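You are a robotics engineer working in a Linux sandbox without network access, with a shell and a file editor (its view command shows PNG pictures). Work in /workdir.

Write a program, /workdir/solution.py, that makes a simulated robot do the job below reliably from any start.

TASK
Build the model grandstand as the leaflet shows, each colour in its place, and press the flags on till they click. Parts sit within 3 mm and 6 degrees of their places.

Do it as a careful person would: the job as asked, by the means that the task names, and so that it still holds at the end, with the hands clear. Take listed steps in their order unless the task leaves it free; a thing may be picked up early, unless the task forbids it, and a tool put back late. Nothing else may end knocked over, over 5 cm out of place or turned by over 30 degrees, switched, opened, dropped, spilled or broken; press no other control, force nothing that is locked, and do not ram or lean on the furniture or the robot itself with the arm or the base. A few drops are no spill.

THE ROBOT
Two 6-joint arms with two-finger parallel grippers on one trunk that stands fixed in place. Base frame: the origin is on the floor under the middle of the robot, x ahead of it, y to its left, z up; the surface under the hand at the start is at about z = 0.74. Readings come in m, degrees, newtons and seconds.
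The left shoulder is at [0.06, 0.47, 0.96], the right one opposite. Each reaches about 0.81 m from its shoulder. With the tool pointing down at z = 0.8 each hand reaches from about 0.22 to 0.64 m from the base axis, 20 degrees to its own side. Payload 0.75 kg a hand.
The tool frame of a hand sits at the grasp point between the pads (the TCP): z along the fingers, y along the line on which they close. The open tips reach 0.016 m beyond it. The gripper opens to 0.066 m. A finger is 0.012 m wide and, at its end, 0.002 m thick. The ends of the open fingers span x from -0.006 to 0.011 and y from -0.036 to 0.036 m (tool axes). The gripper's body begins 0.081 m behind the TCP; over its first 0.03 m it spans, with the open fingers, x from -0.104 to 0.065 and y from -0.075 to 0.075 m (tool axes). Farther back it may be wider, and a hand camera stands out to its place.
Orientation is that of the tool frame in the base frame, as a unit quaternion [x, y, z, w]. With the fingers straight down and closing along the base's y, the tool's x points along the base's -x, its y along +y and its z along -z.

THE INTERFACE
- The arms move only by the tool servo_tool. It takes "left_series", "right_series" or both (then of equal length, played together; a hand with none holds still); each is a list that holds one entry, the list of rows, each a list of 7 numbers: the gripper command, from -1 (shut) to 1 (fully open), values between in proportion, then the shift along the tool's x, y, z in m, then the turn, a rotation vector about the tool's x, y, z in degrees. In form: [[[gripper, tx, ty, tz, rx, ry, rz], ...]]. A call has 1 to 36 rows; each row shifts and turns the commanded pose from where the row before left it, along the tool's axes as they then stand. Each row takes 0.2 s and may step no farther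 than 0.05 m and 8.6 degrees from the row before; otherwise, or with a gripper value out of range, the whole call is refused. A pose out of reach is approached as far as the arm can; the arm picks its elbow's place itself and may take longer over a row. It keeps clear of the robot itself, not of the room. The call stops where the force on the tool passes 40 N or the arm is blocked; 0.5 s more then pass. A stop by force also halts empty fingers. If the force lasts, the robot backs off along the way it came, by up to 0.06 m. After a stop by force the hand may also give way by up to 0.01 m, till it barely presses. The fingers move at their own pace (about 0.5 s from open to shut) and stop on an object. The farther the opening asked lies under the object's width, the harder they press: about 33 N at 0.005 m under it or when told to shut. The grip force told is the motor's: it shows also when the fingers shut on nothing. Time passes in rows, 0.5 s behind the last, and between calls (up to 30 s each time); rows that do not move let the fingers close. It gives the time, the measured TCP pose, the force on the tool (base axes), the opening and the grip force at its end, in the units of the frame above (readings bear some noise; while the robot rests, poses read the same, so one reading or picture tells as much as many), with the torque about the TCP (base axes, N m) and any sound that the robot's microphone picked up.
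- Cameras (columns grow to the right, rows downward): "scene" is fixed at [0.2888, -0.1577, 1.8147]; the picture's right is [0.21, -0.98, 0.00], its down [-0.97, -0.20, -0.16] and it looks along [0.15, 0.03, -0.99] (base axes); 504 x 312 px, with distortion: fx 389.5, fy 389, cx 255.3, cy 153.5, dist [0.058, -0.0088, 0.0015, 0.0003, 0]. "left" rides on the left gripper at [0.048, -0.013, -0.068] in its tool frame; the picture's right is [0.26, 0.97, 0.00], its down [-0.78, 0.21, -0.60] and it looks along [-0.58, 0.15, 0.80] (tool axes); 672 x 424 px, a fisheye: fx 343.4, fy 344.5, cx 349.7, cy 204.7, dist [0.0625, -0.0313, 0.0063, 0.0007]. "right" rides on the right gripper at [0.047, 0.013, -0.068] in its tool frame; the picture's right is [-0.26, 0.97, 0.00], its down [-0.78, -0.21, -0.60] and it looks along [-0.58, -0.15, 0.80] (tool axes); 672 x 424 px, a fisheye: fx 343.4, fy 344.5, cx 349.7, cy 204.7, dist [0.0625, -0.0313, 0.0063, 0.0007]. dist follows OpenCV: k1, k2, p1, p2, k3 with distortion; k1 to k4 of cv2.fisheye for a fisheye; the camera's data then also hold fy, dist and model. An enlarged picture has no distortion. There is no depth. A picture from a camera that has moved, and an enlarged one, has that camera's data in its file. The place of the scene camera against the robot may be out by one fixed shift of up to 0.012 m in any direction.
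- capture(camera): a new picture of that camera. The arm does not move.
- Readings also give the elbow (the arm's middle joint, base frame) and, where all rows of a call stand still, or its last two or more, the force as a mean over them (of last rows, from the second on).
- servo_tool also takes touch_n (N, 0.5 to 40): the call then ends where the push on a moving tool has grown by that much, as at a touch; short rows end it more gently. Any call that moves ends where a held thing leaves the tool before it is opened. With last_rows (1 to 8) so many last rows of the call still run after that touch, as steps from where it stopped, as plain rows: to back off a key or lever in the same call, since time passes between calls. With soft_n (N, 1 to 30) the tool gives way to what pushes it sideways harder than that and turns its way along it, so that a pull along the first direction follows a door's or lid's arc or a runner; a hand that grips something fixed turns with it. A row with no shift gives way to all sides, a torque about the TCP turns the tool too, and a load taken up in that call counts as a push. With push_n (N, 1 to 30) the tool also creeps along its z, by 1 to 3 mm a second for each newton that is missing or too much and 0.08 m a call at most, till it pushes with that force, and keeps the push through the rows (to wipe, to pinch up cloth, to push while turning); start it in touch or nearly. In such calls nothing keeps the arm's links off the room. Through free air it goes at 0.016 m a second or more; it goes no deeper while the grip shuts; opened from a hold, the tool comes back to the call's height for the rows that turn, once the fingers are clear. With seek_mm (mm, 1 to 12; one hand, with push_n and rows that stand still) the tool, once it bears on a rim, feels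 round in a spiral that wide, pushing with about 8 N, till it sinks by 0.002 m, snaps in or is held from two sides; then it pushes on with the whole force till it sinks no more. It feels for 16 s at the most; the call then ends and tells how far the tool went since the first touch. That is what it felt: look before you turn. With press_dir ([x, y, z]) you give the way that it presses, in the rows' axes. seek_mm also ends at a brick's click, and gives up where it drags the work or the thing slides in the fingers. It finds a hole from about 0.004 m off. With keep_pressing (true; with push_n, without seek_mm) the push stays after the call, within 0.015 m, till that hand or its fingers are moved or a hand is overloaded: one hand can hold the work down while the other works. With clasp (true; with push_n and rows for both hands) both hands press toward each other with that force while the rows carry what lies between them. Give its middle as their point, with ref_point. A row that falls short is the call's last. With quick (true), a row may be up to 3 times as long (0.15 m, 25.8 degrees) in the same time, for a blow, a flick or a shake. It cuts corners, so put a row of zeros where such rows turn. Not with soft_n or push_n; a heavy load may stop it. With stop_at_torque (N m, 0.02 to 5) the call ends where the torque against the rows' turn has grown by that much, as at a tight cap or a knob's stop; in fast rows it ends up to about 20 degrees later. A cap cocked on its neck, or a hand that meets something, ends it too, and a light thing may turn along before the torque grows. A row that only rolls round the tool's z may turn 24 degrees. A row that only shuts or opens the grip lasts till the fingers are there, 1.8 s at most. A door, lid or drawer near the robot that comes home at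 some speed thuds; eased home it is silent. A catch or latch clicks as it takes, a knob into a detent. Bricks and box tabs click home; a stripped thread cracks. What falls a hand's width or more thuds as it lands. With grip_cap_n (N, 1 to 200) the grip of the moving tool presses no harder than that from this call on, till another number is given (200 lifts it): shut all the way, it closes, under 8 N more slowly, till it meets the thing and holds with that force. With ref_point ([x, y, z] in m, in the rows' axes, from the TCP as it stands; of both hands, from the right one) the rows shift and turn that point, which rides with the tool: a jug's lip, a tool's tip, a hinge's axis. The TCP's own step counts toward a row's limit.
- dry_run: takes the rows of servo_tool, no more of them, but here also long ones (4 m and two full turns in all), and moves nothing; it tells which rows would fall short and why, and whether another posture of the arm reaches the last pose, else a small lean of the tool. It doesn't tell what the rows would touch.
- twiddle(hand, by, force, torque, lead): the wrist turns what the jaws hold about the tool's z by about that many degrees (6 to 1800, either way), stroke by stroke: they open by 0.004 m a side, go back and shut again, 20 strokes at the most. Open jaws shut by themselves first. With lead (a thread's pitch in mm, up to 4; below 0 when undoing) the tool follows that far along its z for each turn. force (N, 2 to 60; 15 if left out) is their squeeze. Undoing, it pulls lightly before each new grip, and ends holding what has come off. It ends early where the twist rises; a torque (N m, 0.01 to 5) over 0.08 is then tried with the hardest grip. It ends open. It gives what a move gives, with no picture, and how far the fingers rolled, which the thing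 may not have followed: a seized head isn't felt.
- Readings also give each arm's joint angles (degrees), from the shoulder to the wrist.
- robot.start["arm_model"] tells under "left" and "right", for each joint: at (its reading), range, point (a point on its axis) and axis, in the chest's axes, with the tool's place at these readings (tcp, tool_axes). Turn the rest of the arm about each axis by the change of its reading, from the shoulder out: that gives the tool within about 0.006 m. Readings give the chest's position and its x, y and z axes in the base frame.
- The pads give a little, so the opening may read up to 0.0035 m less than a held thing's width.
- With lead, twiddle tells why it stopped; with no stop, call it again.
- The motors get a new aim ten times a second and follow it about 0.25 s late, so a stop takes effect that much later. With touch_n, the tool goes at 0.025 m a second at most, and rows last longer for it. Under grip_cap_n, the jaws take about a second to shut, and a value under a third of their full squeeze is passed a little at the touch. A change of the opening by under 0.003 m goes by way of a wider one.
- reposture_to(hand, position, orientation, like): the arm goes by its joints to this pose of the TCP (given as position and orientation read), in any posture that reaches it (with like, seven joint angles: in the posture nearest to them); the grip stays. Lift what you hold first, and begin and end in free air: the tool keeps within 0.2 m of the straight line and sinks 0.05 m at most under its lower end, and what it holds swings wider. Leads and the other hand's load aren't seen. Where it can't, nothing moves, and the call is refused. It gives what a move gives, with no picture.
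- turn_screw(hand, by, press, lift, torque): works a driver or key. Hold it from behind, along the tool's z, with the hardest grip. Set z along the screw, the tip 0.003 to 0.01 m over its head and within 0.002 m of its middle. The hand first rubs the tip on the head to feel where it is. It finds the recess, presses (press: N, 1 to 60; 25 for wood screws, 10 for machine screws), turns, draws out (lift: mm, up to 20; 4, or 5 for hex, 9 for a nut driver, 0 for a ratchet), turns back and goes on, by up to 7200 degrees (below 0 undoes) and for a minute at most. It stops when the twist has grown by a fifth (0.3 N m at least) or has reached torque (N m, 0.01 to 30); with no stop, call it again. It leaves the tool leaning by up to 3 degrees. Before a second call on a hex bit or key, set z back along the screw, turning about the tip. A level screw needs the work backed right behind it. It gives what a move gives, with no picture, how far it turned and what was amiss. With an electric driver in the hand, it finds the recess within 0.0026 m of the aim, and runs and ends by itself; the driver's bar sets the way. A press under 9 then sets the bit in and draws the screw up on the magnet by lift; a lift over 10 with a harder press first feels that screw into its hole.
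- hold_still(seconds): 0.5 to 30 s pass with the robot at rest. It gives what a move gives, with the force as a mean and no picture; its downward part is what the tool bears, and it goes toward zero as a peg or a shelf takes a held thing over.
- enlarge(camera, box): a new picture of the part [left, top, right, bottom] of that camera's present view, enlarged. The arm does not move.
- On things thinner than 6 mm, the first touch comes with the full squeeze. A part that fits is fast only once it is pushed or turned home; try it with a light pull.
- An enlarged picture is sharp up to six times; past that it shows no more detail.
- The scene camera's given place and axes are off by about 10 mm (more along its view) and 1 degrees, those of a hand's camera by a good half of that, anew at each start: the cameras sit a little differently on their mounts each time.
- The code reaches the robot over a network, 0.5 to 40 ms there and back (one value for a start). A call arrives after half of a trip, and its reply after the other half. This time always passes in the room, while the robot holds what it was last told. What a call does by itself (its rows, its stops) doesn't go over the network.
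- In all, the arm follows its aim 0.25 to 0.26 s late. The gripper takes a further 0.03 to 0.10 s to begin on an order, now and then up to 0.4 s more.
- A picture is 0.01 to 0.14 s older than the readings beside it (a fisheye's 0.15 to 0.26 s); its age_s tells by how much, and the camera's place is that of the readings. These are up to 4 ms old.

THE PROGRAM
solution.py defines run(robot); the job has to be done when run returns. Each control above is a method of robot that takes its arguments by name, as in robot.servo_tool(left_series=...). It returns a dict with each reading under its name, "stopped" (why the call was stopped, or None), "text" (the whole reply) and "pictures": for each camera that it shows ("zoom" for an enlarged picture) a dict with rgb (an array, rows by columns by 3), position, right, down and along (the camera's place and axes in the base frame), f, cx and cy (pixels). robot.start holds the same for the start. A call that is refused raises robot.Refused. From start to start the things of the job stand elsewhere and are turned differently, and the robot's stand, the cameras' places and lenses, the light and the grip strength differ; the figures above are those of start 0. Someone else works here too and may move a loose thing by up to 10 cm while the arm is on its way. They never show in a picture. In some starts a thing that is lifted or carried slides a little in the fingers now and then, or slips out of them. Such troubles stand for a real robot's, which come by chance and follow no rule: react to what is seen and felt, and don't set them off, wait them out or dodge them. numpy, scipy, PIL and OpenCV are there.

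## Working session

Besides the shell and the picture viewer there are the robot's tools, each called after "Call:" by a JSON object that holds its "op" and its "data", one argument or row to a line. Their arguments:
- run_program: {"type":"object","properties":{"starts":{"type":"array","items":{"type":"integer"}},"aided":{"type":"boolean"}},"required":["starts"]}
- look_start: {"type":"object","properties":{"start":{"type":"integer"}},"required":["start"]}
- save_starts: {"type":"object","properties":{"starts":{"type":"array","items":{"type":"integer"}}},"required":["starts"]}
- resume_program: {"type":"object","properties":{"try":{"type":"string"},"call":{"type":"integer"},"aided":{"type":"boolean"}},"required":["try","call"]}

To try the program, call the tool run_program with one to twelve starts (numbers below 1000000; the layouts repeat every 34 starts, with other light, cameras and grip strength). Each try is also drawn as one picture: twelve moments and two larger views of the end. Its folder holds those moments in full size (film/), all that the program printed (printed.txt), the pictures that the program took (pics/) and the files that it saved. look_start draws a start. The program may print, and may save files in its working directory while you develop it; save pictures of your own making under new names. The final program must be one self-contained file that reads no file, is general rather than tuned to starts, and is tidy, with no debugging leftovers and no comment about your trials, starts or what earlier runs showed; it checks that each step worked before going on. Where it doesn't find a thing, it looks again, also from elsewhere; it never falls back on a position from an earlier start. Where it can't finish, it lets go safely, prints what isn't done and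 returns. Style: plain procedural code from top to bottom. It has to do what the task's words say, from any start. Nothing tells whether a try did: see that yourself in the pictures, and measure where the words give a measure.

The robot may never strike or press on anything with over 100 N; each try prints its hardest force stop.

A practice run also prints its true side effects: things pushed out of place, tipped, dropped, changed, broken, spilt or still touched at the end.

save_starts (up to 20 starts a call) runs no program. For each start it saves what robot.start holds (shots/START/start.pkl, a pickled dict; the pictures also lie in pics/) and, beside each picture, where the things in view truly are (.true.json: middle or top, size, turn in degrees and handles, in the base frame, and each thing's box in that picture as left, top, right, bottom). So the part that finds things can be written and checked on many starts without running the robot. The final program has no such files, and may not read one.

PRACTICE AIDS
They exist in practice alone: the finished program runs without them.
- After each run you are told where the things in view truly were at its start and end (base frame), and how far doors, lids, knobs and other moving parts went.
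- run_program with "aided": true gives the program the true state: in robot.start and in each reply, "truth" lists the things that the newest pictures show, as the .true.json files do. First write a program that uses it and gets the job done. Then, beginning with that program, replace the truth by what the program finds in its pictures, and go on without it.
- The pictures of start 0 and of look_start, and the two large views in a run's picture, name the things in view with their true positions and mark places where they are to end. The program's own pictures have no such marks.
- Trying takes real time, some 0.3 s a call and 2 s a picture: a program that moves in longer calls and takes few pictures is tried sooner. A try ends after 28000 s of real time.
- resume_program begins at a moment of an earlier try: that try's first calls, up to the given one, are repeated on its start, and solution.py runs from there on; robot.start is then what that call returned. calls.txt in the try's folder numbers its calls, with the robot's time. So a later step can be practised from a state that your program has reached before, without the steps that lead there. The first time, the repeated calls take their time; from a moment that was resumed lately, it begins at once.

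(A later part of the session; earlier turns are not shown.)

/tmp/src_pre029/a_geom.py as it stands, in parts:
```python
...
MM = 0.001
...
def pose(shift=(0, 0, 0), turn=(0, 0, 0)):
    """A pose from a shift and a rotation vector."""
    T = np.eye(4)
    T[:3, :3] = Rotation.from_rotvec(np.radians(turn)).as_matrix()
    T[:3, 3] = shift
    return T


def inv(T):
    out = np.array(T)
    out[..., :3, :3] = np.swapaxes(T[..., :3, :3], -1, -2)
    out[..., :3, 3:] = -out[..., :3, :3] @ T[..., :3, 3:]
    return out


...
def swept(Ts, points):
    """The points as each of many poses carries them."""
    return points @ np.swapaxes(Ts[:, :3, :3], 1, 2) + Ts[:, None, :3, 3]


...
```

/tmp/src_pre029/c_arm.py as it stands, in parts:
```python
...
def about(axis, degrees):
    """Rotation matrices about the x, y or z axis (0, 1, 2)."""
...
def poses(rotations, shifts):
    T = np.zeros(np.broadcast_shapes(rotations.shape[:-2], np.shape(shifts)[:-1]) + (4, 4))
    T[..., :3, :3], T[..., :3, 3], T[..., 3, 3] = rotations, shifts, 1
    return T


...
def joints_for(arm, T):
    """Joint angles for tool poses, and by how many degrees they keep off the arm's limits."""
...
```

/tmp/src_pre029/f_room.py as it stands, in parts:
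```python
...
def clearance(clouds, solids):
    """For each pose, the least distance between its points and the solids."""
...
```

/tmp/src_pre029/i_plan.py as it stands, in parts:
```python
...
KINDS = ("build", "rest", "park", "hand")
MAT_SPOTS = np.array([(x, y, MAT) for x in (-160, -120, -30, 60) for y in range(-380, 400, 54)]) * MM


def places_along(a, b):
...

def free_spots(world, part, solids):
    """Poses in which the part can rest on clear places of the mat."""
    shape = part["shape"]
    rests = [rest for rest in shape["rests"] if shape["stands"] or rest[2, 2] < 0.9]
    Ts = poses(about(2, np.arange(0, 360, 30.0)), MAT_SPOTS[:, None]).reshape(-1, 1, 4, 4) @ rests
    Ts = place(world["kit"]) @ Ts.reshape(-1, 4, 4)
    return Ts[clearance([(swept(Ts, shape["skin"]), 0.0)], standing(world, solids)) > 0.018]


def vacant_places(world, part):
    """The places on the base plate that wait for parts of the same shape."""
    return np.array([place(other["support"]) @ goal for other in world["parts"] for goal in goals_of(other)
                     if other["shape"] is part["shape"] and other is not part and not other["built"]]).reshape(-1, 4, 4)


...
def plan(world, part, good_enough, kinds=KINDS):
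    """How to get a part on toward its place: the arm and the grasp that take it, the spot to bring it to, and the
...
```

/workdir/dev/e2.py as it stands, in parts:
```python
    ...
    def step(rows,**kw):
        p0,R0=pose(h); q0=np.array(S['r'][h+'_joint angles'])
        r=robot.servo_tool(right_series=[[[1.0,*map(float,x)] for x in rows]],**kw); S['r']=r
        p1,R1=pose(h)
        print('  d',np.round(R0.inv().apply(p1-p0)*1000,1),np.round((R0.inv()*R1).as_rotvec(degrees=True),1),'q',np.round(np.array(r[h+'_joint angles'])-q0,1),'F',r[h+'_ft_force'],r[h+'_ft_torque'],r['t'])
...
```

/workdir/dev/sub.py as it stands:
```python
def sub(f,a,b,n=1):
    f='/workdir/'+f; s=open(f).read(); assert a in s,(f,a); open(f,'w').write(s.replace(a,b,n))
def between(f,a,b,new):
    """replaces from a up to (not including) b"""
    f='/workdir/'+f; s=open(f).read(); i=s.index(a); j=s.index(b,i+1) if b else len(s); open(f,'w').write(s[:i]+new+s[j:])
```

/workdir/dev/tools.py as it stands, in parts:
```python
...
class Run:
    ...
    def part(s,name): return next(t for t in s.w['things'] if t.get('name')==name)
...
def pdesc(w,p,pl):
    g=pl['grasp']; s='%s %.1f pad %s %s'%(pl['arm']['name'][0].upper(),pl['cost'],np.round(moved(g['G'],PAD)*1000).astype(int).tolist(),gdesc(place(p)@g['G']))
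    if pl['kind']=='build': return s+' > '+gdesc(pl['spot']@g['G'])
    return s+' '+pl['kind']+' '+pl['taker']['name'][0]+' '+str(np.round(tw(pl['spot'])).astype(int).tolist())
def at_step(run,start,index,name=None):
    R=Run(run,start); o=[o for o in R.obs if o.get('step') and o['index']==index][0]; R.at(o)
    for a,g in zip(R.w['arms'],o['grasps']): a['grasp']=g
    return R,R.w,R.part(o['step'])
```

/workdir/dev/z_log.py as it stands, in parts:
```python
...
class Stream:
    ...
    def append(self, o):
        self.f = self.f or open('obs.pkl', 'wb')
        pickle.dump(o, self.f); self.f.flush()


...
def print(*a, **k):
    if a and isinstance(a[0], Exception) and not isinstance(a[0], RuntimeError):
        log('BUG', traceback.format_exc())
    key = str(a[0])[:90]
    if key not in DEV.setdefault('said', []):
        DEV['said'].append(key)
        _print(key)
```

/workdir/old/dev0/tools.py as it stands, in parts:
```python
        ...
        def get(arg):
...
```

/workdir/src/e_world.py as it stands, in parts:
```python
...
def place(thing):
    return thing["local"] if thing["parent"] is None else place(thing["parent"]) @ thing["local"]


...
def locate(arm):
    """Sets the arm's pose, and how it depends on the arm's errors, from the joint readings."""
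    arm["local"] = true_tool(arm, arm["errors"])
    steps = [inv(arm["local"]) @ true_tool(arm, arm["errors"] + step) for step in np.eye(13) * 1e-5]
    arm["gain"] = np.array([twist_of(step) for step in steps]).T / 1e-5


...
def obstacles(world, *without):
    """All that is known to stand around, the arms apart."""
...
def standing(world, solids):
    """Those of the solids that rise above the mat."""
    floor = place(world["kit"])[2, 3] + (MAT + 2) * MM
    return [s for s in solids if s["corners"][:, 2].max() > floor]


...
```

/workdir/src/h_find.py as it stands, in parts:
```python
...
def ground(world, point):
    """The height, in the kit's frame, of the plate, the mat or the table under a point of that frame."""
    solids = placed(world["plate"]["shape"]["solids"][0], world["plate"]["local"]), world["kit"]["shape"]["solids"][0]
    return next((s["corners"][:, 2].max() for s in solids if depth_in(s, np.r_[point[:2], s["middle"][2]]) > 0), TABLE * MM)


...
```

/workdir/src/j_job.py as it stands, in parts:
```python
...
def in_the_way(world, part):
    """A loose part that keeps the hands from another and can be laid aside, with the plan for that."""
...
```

```bash
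cd /workdir && cp -r src /tmp/src_030a && python - <<'E'
exec(open('/workdir/dev/sub.py').read())
sub('src/i_plan.py','''for y in range(-380, 400, 54)]) * MM
''','''for y in range(-380, 400, 54)]) * MM
ROOF_SPOTS = np.array([(-42, y, 4) for y in (-80, -25, 25, 80)]) * MM
''')
between('src/i_plan.py','def free_spots(','def vacant_places(','''def free_spots(world, part, solids):
    """Poses in which the part can rest on clear places of the mat. A flag can also stand on the finished roof,
    where a hand that lies nearly level has room."""
    shape, yaws = part["shape"], about(2, np.arange(0, 360, 30.0))
    rests = [rest for rest in shape["rests"] if shape["stands"] or rest[2, 2] < 0.9]
    Ts = place(world["kit"]) @ (poses(yaws, MAT_SPOTS[:, None]).reshape(-1, 1, 4, 4) @ rests).reshape(-1, 4, 4)
    Ts = Ts[clearance([(swept(Ts, shape["skin"]), 0.0)], standing(world, solids)) > 0.018]
    if part["clicks"] and part["support"]["built"]:
        Ts = np.concatenate([Ts, place(part["support"]) @ poses(yaws, ROOF_SPOTS[:, None]).reshape(-1, 4, 4)])
    return Ts


''')
E
sed -n '/^def free_spots/,/^def air_spots/p' src/i_plan.py; cat dev/sub.py
cat > dev/t_chain.py <<'E'
exec(open('/workdir/dev/env.py').read())
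import copy
def step_index(run,start,name):
    R=Run(run,start); return [o['index'] for o in R.obs if o.get('step')==name][0]
def chain(w,p,verbose=False):
    out=[]; 
    for n in range(6):
        t=time.time(); step=plan(w,p,7); q=p
        if np.isinf(step['cost']) and p['parent'] is w['kit']:
            try: q,step=in_the_way(w,p); out.append('[aside %s]'%q['name'])
            except RuntimeError as e: out.append('STUCK'); return False,out
        if np.isinf(step['cost']): out.append('INF'); return False,out
        out.append(pdesc(w,q,step)+' (%.0fs)'%(time.time()-t))
        for a in w['arms']: a['held']=None
        if step['kind']=='build': return True,out
        if step['kind']=='hand':
            a=step['taker']; a['joints']=joints_for(a,step['spot']@step['regrasp']['G'])[0]; locate(a)
            a['held']=q; a['grasp']=step['regrasp']; q.update(parent=a['hand'],local=inv(step['regrasp']['G']))
        else: q.update(parent=w['kit'],local=inv(place(w['kit']))@step['spot'])
    return False,out
def cases(run,start,name,seed,count,only=None):
    rng=np.random.default_rng(seed); idx=step_index(run,start,name)
    for k in range(count):
        R,w,p=at_step(run,start,idx); sh=p['shape']
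        rests=[r for r in sh['rests'] if r[2,2]<0.9]
        if 'flag' in name: rests=rests[:2]
        while True:
            j=rng.integers(len(rests)); xy=np.array([rng.uniform(-205,200),rng.uniform(-530,90)])*MM
            if xy[0]>0.1 and xy[1]>-0.22: continue
            T=pose((*xy,ground(w,np.r_[xy,0])),(0,0,rng.uniform(0,360)))@rests[j]
            if clearance([(swept((place(w['kit'])@T)[None],sh['skin']),0.0)],standing(w,obstacles(w,p)))[0]>0.012: break
        if only is not None and k not in only: continue
        p.update(parent=w['kit'],local=T,known=True)
        ok,out=chain(w,p)
        print(start,name,k,'rest',j,'up',rests[j][2,:3].round(1),(xy/MM).round(),'OK' if ok else 'FAIL',len(out),flush=True)
        if not ok or len(out)>2 or only is not None or os.environ.get('V'): print('      '+'\n      '.join(out),flush=True)
if __name__=='__main__':
    for a in sys.argv[1:]:
        run,start,name,seed,count,*only=a.split(':'); cases(int(run),int(start),name,int(seed),int(count),[int(o) for o in only] or None)
E
V=1 python dev/t_chain.py "29:39:right flag:1:8" > /tmp/a.txt & V=1 python dev/t_chain.py "29:47:left flag:2:8" > /tmp/b.txt; wait; cat /tmp/a.txt /tmp/b.txt
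```

```text
def free_spots(world, part, solids):
    """Poses in which the part can rest on clear places of the mat. A flag can also stand on the finished roof,
    where a hand that lies nearly level has room."""
    shape, yaws = part["shape"], about(2, np.arange(0, 360, 30.0))
    rests = [rest for rest in shape["rests"] if shape["stands"] or rest[2, 2] < 0.9]
    Ts = place(world["kit"]) @ (poses(yaws, MAT_SPOTS[:, None]).reshape(-1, 1, 4, 4) @ rests).reshape(-1, 4, 4)
    Ts = Ts[clearance([(swept(Ts, shape["skin"]), 0.0)], standing(world, solids)) > 0.018]
    if part["clicks"] and part["support"]["built"]:
        Ts = np.concatenate([Ts, place(part["support"]) @ poses(yaws, ROOF_SPOTS[:, None]).reshape(-1, 4, 4)])
    return Ts


def vacant_places(world, part):
    """The places on the base plate that wait for parts of the same shape."""
    return np.array([place(other["support"]) @ goal for other in world["parts"] for goal in goals_of(other)
                     if other["shape"] is part["shape"] and other is not part and not other["built"]]).reshape(-1, 4, 4)


def air_spots(part):
def sub(f,a,b,n=1):
    f='/workdir/'+f; s=open(f).read(); assert a in s,(f,a); open(f,'w').write(s.replace(a,b,n))
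def between(f,a,b,new):
    """replaces from a up to (not including) b"""
    f='/workdir/'+f; s=open(f).read(); i=s.index(a); j=s.index(b,i+1) if b else len(s); open(f,'w').write(s[:i]+new+s[j:])
39 right flag 0 rest 0 up [ 1.   0.  -0.1] [ 180. -441.] OK 2
      R 9.5 pad [2, 0, 7] tilt 36 az -18 rest r [426, -156, 868, 0, 0, 150] (1s)
      R 1.6 pad [0, 0, 10] tilt 0 az 43 > tilt 0 az 43 (0s)
39 right flag 1 rest 0 up [ 1.   0.  -0.1] [  18. -513.] OK 2
      R 9.0 pad [2, 0, 7] tilt 36 az -88 rest r [426, -156, 868, 0, 0, 150] (1s)
      R 1.6 pad [0, 0, 10] tilt 0 az 43 > tilt 0 az 43 (0s)
39 right flag 2 rest 0 up [ 1.   0.  -0.1] [ -21. -447.] OK 2
      R 7.3 pad [2, 0, 8] tilt 21 az 144 rest r [426, -156, 868, 0, 0, 150] (1s)
      R 1.6 pad [0, 0, 10] tilt 0 az 43 > tilt 0 az 43 (0s)
39 right flag 3 rest 0 up [ 1.   0.  -0.1] [-123. -367.] OK 2
      R 9.0 pad [2, 0, 7] tilt 36 az -90 rest r [426, -156, 868, 0, 0, 150] (1s)
      R 1.6 pad [0, 0, 10] tilt 0 az 43 > tilt 0 az 43 (0s)
39 right flag 4 rest 0 up [ 1.   0.  -0.1] [-158. -143.] OK 2
      R 7.1 pad [2, 0, 8] tilt 36 az -80 rest r [426, -156, 868, 0, 0, 150] (2s)
      R 1.6 pad [0, 0, 10] tilt 0 az 43 > tilt 0 az 43 (0s)
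39 right flag 5 rest 0 up [ 1.   0.  -0.1] [ 167. -505.] OK 3
      R 25.0 pad [4, 0, 6] tilt 14 az -46 rest r [286, -222, 754, 97, -56, 86] (8s)
      R 8.9 pad [2, 0, 7] tilt 36 az 119 rest r [426, -156, 868, 0, 0, 150] (1s)
      R 1.6 pad [0, 0, 10] tilt 0 az 43 > tilt 0 az 43 (0s)
39 right flag 6 rest 1 up [-1.   0.  -0.1] [ -19. -491.] OK 2
      R 9.5 pad [-2, 0, 7] tilt 6 az 50 rest r [313, -215, 754, -97, 56, 86] (2s)
      R 3.7 pad [-2, 0, 8] tilt 36 az -60 > tilt 60 az 0 (0s)
39 right flag 7 rest 0 up [ 1.   0.  -0.1] [-172.    0.] OK 2
      R 9.1 pad [2, 0, 7] tilt 36 az -50 rest r [426, -156, 868, 0, 0, 150] (2s)
      R 1.6 pad [0, 0, 10] tilt 0 az 43 > tilt 0 az 43 (0s)
47 left flag 0 rest 0 up [ 1.   0.  -0.1] [-144. -262.] OK 2
      R 12.1 pad [2, 0, 7] tilt 36 az -118 rest r [475, -152, 868, 0, 0, 120] (2s)
      R 3.5 pad [0, 0, 10] tilt 44 az 119 > tilt 45 az 0 (0s)
47 left flag 1 rest 1 up [-1.   0.  -0.1] [-162. -465.] OK 1
      R 4.0 pad [-2, 0, 8] tilt 36 az -106 > tilt 60 az 0 (1s)
47 left flag 2 rest 0 up [ 1.   0.  -0.1] [-164. -506.] OK 2
      R 11.9 pad [2, 0, 7] tilt 36 az -106 rest r [475, -152, 868, 0, 0, 120] (1s)
      R 3.5 pad [0, 0, 10] tilt 44 az 119 > tilt 45 az 0 (0s)
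47 left flag 3 rest 1 up [-1.   0.  -0.1] [-132. -156.] OK 2
      R 14.3 pad [-2, 0, 7] tilt 8 az 40 rest r [354, -209, 754, 50, 87, -44] (10s)
      R 3.9 pad [-2, 0, 8] tilt 36 az 120 > tilt 60 az 0 (0s)
47 left flag 4 rest 0 up [ 1.   0.  -0.1] [-197.  -14.] OK 2
      R 17.6 pad [6, 0, 7] tilt 6 az 35 hand l [341, -4, 911, 0, -38, -61] (7s)
      L 1.8 pad [0, 0, 10] tilt 29 az -88 > tilt 30 az -89 (0s)
47 left flag 5 rest 1 up [-1.   0.  -0.1] [-113. -103.] OK 1
      R 4.8 pad [-2, 0, 8] tilt 36 az 20 > tilt 60 az 0 (0s)
47 left flag 6 rest 0 up [ 1.   0.  -0.1] [-200. -346.] OK 2
      R 17.9 pad [3, 0, 3] tilt 23 az -176 hand l [330, 53, 930, -69, -69, -69] (1s)
      L 1.4 pad [0, 0, 10] tilt 90 az -137 > tilt 45 az -89 (0s)
47 left flag 7 rest 1 up [-1.   0.  -0.1] [-160. -494.] OK 1
      R 4.0 pad [-2, 0, 8] tilt 36 az 173 > tilt 60 az 0 (1s)
```

```bash
cd /workdir && (timeout 550 python dev/t_chain.py "29:39:yellow figure:1:10" "29:48:green figure:3:10" "29:48:right flag:5:10" > /tmp/a.txt &  timeout 550 python dev/t_chain.py "29:47:orange figure:2:10" "29:44:orange figure:4:10" "29:41:left flag:6:10"  > /tmp/b.txt; wait); cat /tmp/a.txt /tmp/b.txt
```

```text
39 yellow figure 0 rest 2 up [-0. -1.  0.] [ 180. -441.] OK 3
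      R 24.7 pad [0, -3, 18] tilt 15 az 71 rest r [299, -122, 754, -29, 111, -111] (10s)
      R 7.9 pad [0, -3, 18] tilt 45 az 119 park r [494, -97, 823, 0, 0, 0] (7s)
      R 2.0 pad [-2, 0, 17] tilt 45 az 0 > tilt 45 az 0 (1s)
39 yellow figure 1 rest 1 up [0. 1. 0.] [  18. -513.] OK 3
      R 27.4 pad [0, 5, 17] tilt 14 az -179 rest r [304, -119, 754, 88, 23, 23] (9s)
      R 11.4 pad [0, 3, 18] tilt 45 az 119 rest r [310, -348, 746, 0, 0, 0] (6s)
      R 1.7 pad [0, 0, 14] tilt 0 az 53 > tilt 0 az 53 (1s)
39 yellow figure 2 rest 0 up [-1.  0. -0.] [ -21. -447.] OK 2
39 yellow figure 3 rest 0 up [-1.  0. -0.] [-158. -143.] OK 1
39 yellow figure 4 rest 1 up [0. 1. 0.] [ 167. -505.] OK 3
      R 21.6 pad [0, 3, 18] tilt 14 az -79 rest r [304, -119, 754, 88, 23, 23] (10s)
      R 11.4 pad [0, 3, 18] tilt 45 az 119 rest r [310, -348, 746, 0, 0, 0] (6s)
      R 1.7 pad [0, 0, 14] tilt 0 az 53 > tilt 0 az 53 (1s)
39 yellow figure 5 rest 0 up [-1.  0. -0.] [ 150. -237.] OK 2
39 yellow figure 6 rest 4 up [-0.  0. -1.] [ 185. -437.] OK 2
39 yellow figure 7 rest 4 up [-0.  0. -1.] [ 157. -268.] OK 2
39 yellow figure 8 rest 2 up [-0. -1.  0.] [-162. -137.] OK 2
39 yellow figure 9 rest 2 up [-0. -1.  0.] [  89. -125.] OK 2
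48 green figure 0 rest 4 up [-0.  0. -1.] [-109.  -33.] OK 2
48 green figure 1 rest 0 up [-1.  0. -0.] [-167. -261.] OK 1
48 green figure 2 rest 1 up [0. 1. 0.] [  93. -460.] FAIL 1
      STUCK
48 green figure 3 rest 0 up [-1.  0. -0.] [ 182. -354.] FAIL 1
      STUCK
48 green figure 4 rest 3 up [ 0.9  0.  -0.4] [-116.  -15.] OK 2
48 green figure 5 rest 3 up [ 0.9  0.  -0.4] [ 151. -467.] FAIL 1
      STUCK
48 green figure 6 rest 3 up [ 0.9  0.  -0.4] [ -11. -439.] OK 2
48 green figure 7 rest 2 up [-0. -1.  0.] [ -43. -150.] OK 2
48 green figure 8 rest 2 up [-0. -1.  0.] [-132.  -67.] OK 2
48 green figure 9 rest 2 up [-0. -1.  0.] [-137.   68.] OK 2
48 right flag 0 rest 1 up [-1.   0.  -0.1] [ -89. -497.] OK 1
48 right flag 1 rest 1 up [-1.   0.  -0.1] [-187. -500.] OK 1
48 right flag 2 rest 0 up [ 1.   0.  -0.1] [-179. -109.] OK 2
48 right flag 3 rest 0 up [ 1.   0.  -0.1] [-198.  -91.] OK 3
      R 23.1 pad [3, 0, 5] tilt 6 az 0 rest r [347, -165, 754, 97, -55, 87] (9s)
      R 10.0 pad [2, 0, 7] tilt 36 az 120 rest r [486, -97, 868, 0, 0, -89] (1s)
      R 2.5 pad [0, 0, 10] tilt 15 az 0 > tilt 14 az 90 (0s)
48 right flag 4 rest 0 up [ 1.   0.  -0.1] [-109. -521.] OK 2
48 right flag 5 rest 1 up [-1.   0.  -0.1] [-170.   -6.] OK 1
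48 right flag 6 rest 1 up [-1.   0.  -0.1] [-108.  -70.] OK 2
48 right flag 7 rest 1 up [-1.   0.  -0.1] [-162. -101.] OK 2
48 right flag 8 rest 0 up [ 1.   0.  -0.1] [-205. -269.] OK 2
48 right flag 9 rest 1 up [-1.   0.  -0.1] [ 195. -414.] OK 2
47 orange figure 0 rest 4 up [-0.  0. -1.] [ -94. -122.] OK 3
      R 19.9 pad [0, 0, 12] tilt 15 az 22 hand l [307, 74, 932, 0, 112, 43] (9s)
      L 3.7 pad [0, 0, 17] tilt 100 az -137 rest r [359, 34, 746, 0, 0, 30] (1s)
      R 1.9 pad [0, 0, 17] tilt 30 az 30 > tilt 30 az 0 (2s)
47 orange figure 1 rest 0 up [-1.  0. -0.] [-144. -262.] OK 1
47 orange figure 2 rest 2 up [-0. -1.  0.] [-162. -465.] OK 2
47 orange figure 3 rest 0 up [-1.  0. -0.] [-164. -506.] OK 2
47 orange figure 4 rest 4 up [-0.  0. -1.] [-132. -156.] OK 3
      R 19.9 pad [0, 0, 12] tilt 14 az -138 hand l [307, 74, 932, 0, 112, 43] (10s)
      L 3.7 pad [0, 0, 17] tilt 100 az -137 rest r [359, 34, 746, 0, 0, 30] (1s)
      R 1.9 pad [0, 0, 17] tilt 30 az 30 > tilt 30 az 0 (2s)
47 orange figure 5 rest 0 up [-1.  0. -0.] [-197.  -14.] OK 2
47 orange figure 6 rest 2 up [-0. -1.  0.] [-113. -103.] OK 2
47 orange figure 7 rest 0 up [-1.  0. -0.] [-200. -346.] OK 2
47 orange figure 8 rest 3 up [ 0.9  0.  -0.4] [-160. -494.] OK 3
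      R 19.2 pad [3, 0, 12] tilt 6 az 173 hand l [328, -7, 920, 0, -38, -61] (9s)
      L 3.7 pad [0, 0, 17] tilt 35 az -28 rest r [356, 90, 746, 0, 0, 90] (1s)
      R 2.0 pad [-2, 0, 17] tilt 45 az 90 > tilt 45 az 0 (2s)
47 orange figure 9 rest 1 up [0. 1. 0.] [ 185. -493.] FAIL 1
      STUCK
44 orange figure 0 rest 0 up [-1.  0. -0.] [ 160. -234.] OK 1
44 orange figure 1 rest 0 up [-1.  0. -0.] [ 194. -301.] OK 2
44 orange figure 2 rest 3 up [ 0.9  0.  -0.4] [ 171. -420.] OK 2
44 orange figure 3 rest 3 up [ 0.9  0.  -0.4] [-151. -221.] OK 2
44 orange figure 4 rest 4 up [-0.  0. -1.] [ 183. -313.] OK 4
      [aside front left post]
      R 11.5 pad [0, 0, 104] tilt 44 az 90 rest l [311, 200, 751, -1, 127, -127] (28s)
      R 15.3 pad [0, 0, 12] tilt 11 az -9 hand l [393, 70, 938, 56, 146, 90] (4s)
      L 2.4 pad [0, 0, 18] tilt 74 az -129 > tilt 45 az -89 (0s)
44 orange figure 5 rest 2 up [-0. -1.  0.] [-97.  46.] OK 1
44 orange figure 6 rest 4 up [-0.  0. -1.] [ 153. -293.] OK 2
44 orange figure 7 rest 4 up [-0.  0. -1.] [-188.   37.] OK 2
44 orange figure 8 rest 4 up [-0.  0. -1.] [ 189. -264.] OK 2
44 orange figure 9 rest 0 up [-1.  0. -0.] [ 161. -285.] OK 2
41 left flag 0 rest 1 up [-1.   0.  -0.1] [-184.   -3.] OK 2
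41 left flag 1 rest 1 up [-1.   0.  -0.1] [-186. -401.] OK 2
41 left flag 2 rest 1 up [-1.   0.  -0.1] [  49. -454.] OK 1
41 left flag 3 rest 0 up [ 1.   0.  -0.1] [ 146. -443.] OK 2
41 left flag 4 rest 1 up [-1.   0.  -0.1] [ 152. -489.] OK 2
41 left flag 5 rest 0 up [ 1.   0.  -0.1] [-203. -101.] OK 2
41 left flag 6 rest 1 up [-1.   0.  -0.1] [-125. -175.] OK 1
41 left flag 7 rest 1 up [-1.   0.  -0.1] [ 133. -493.] OK 2
41 left flag 8 rest 1 up [-1.   0.  -0.1] [  10. -434.] OK 2
41 left flag 9 rest 0 up [ 1.   0.  -0.1] [-98.  64.] OK 2
```

```bash
cd /workdir && cat dev/t_ins.py; cat dev/z_log.py
```

```text
import glob,sys,re,numpy as np
least=int(sys.argv[1]); tot={}
for run in sys.argv[2:]:
  for d in sorted(glob.glob('/workdir/runs/%03d_start*'%int(run))):
    seq=[]; name=None; last=None
    def flush():
        global seq
        n=sum(s[0]=='C' for s in seq)
        if n: tot.setdefault(name.split()[-1],[]).append(n)
        if n>=least: print(d[-11:],start,name,' '.join('%s%.1f(%.1f/%.0f)'%(k,v[2],np.hypot(*v[:2]),np.linalg.norm(v[3:])) for k,v in seq))
        seq=[]
    for l in open(d+'/log.txt'):
        t=l.split()
        if len(t)<4: continue
        if t[2]=='STEP': 
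            if name: flush()
            name=' '.join(t[3:]); start=t[0]
        if t[2]=='drive': last='C' if 'CONTACT' in l else 'f' if last!='r' else 'r'
        if t[2]=='fingers' and seq: last='r'
        if t[2]=='off' and name in l and last:
            seq.append((last,np.array(l.split('[')[1].strip(' ]\n').split(),float)))
            last=None
    if name: flush()
print({k:(len(v),np.bincount(v).tolist()) for k,v in tot.items()})


# ======== development logging
import pickle, time, traceback, os
_print = print
np.set_printoptions(precision=2, suppress=True, linewidth=200)
class Stream:
    f = None

    def append(self, o):
        self.f = self.f or open('obs.pkl', 'wb')
        pickle.dump(o, self.f); self.f.flush()


DEV = dict(calls=0, obs=Stream(), moves=[], out=None, t=0.0, world=None, t0=time.process_time())


def log(*a):
    _print('%4d %6.1f' % (DEV['calls'], DEV['t']), *a, file=DEV['out'], flush=True)


def tw(T):
    return twist_of(T) * np.r_[[1000] * 3, [57.3] * 3]


class Cap(Exception):
    pass


class Spy:
    def __init__(self, robot):
        self.robot, self.start = robot, robot.start
        self.Refused = robot.Refused

    def __getattr__(self, name):
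        def call(**k):
            if DEV['calls'] > DEV.get('cap', 1350):
                raise Cap()
            r = getattr(self.robot, name)(**k)
            DEV['calls'] += 1
            DEV['t'] = r.get('t', DEV['t']) or DEV['t']
            for p in (r.get('pictures') or {}).values():
                p['index'] = DEV['calls']
            if name == 'servo_tool':
                n = [x for x in k if x.endswith('series')][0][:-7]
                DEV['moves'].append((DEV['calls'], n, len(k[n + '_series'][0]), r[n + '_position'], r[n + '_ft_force'], r[n + '_width'], r['text']))
                words = [l for l in r['text'].split('\n') if not l.startswith(('left_', 'right_', 't:', 'chest')) and 'allow a turn' not in l]
                if r['stopped'] or any(w in r['text'] for w in ('heard', 'short')):
                    log('REPLY', n, r['stopped'], ' | '.join(words)[:300])
            return r
        return call


def state(world, full=False):
    keys = ('local', 'known', 'built', 'errors', 'lag', 'lag doubt', 'grip', 'width', 'joints', 'reading', 'command', 'white', 'gain', 'clicked', 'steps', 'goal', 'lay')
    idx = lambda t: None if t is None else [t is o for o in world['things']].index(True)
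    out = [dict({k: (t[k].copy() if k == 'lag doubt' else t[k]) for k in keys if k in t and (full or k != 'gain')}, parent=idx(t['parent']), **({'held': idx(t['held'])} if 'held' in t else {})) for t in world['things']]
    return out, world['cov'].astype(np.float64 if full else np.float32) if full else None


def restore(world, st):
    for t, s in zip(world['things'], st[0]):
        t.update(s)
        for k in ('parent', 'held'):
            if k in s:
                t[k] = None if s[k] is None else world['things'][s[k]]
    if st[1] is not None:
        world['cov'] = st[1].astype(float)


def wrap(name, after=None, before=None):
    f = globals()[name]

    def g(*a, **k):
        if before: before(*a, **k)
        r = f(*a, **k)
        if after: after(r, *a, **k)
        return r
    globals()[name] = g


def _match(r, world, thing, pic, around=None):
    d = tw(inv(place(thing)) @ r['pose'])
    log('  fit', pic.get('index'), 'LR'[pic['camera'] is world['arms'][1]['camera']], thing['name'], 'score %.2f n %d strain %.1f' % (r['score'], r['count'], r['strain']), 'd', d, 'sd', np.sqrt(np.diag(r['cov'])) * np.r_[[1000] * 3, [57.3] * 3])
    DEV['obs'].append(dict(index=pic.get('index'), arm=int(pic['camera'] is world['arms'][1]['camera']), thing=thing['name'], pose=r['pose'], prior=r['prior'], score=r['score'], state=state(world)))


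def _pic(r, world, arm, *a, **k):
    DEV['obs'].append(dict(index=r.get('index'), arm=int(arm is world['arms'][1]), thing=None, state=state(world, DEV.get('full'))))


def _pin(r, world, pic, part, spot, reach):
    log('pin', pic['index'], part['name'], r, np.round(spot * 1000), tw(part['local']) if r else '')
    DEV['obs'].append(dict(index=pic['index'], pin=part['name'], spot=spot, ok=r, thing=None, state=state(world)))


wrap('match', _match)
wrap('take_picture', _pic)
wrap('pin_down', _pin)
wrap('make_world', lambda r, robot: DEV.update(world=r))
wrap('observe_fingers', lambda r, world, arm, pic: log('fingers', arm['name'], r, arm['camera']['local'][:3, 3] * 1000))
_run = globals().get('run')


def finish():
    pickle.dump(DEV.get('drives'), open('drives.pkl', 'wb'))
    pickle.dump((None, DEV['moves'], state(DEV['world'], True), {k: v for k, v in DEV['start'].items()}), open('data.pkl', 'wb'))
    log('cpu %.0f' % (time.process_time() - DEV['t0']), 'mem', __import__('resource').getrusage(0).ru_maxrss // 1024)


def run(robot):
    DEV['out'] = open('log.txt', 'w'); DEV['full'] = True
    DEV['start'] = {k: ({c: {a: b for a, b in p.items()} for c, p in v.items()} if k == 'pictures' else v) for k, v in robot.start.items()}
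    try:
        globals().get('experiment', _run)(Spy(robot))
    except Exception:
        _print(traceback.format_exc()[-200:])
        log(traceback.format_exc())
    finish()


def _step(r, world, part, good, kinds=None):
    if 'grasp' not in r:
        return log('PLAN', part['name'], 'NONE')
    g = r['grasp']
    z = (place(part) @ g['G'])[:3, 2]
    log('PLAN', part['name'], r['arm']['name'], '%.1f' % r['cost'], 'pad', moved(g['G'], PAD) * 1000, 'w %.1f' % (g['width'] * 1000), 'tilt %d az %d' % (np.degrees(np.arccos(-z[2])), np.degrees(np.arctan2(z[1], z[0]))), r['kind'], '' if r['kind'] == 'build' else np.round(tw(r['spot'])), 'SLANT' if g['width'] != g['narrow'] else '')


def _off(r, part, goal):
    log('   off', part['name'], tw(inv(goal) @ inv(place(part['support'])) @ place(part)))


def _drive(r, world, arm, Ts, free=True):
    DEV.setdefault('drives', []).append(dict(call=DEV['calls'], arm=arm['name'], q0=DEV['q0'], path=readings_for(arm, Ts), cmd=joints_for(arm, arm['command'])[0], q=arm['joints'], lag=DEV['lag0'], free=free, held=arm['held'] and arm['held']['name'], F=r[arm['name'] + '_ft_force'], M=r[arm['name'] + '_ft_torque']))
    log('   drive', arm['name'][0], len(Ts), 'free' if free else 'CONTACT', 'miss', (place(arm['hand'])[:3, 3] - Ts[-1][:3, 3]) * 1000, '%.2f' % norm(turn_of(inv(Ts[-1]) @ place(arm['hand']))), 'F', np.array(r[arm['name'] + '_ft_force']), 'w %.1f' % (arm['width'] * 1000))


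def snap(world, part):
    DEV['obs'].append(dict(index=DEV['calls'], step=part['name'], thing=None, pin=None, state=state(world, True), grasps=[a.get('grasp') for a in world['arms']]))
    log('STEP', part['name'])


wrap('plan', _step)
wrap('off_goal', _off)
wrap('drive', _drive, lambda world, arm, *a, **k: DEV.update(q0=arm['joints'], lag0=arm['lag']))
wrap('next_step', None, snap)
wrap('set_fingers', lambda r, world, arm, width: log('   fingers', arm['name'][0], '%.1f -> %.1f' % (width * 1000, arm['width'] * 1000)))
wrap('shows_paint', lambda r, world, pic, part: r or log('   NO PAINT', part['name']))
wrap('need', None, lambda c, t: c or log('TROUBLE', t))
wrap('hunt', lambda r, world, part, c: log('HUNT', part['name'], r, tw(part['local']) if r else ''), lambda world, part, c: log('hunting', part['name'], c * 1000))
wrap('learn_height', lambda r, world, part, point, rise: log('   RIM', part['name'], '%.1f' % (rise * 1000), tw(inv(part['goal']) @ inv(place(part['support'])) @ place(part))))
wrap('find_cloth', lambda r, world, pic, part: r and log('CLOTH TURNED', part['name'], tw(part['local'])))
wrap('review', None, lambda world: log('REVIEW'))
wrap('put_aside', None, lambda world, arm: log('ASIDE'))
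wrap('confirm', lambda r, world, arms, part, goal: r or log('NOT CONFIRMED', part['name']))


def print(*a, **k):
    if a and isinstance(a[0], Exception) and not isinstance(a[0], RuntimeError):
        log('BUG', traceback.format_exc())
    key = str(a[0])[:90]
    if key not in DEV.setdefault('said', []):
        DEV['said'].append(key)
        _print(key)
```

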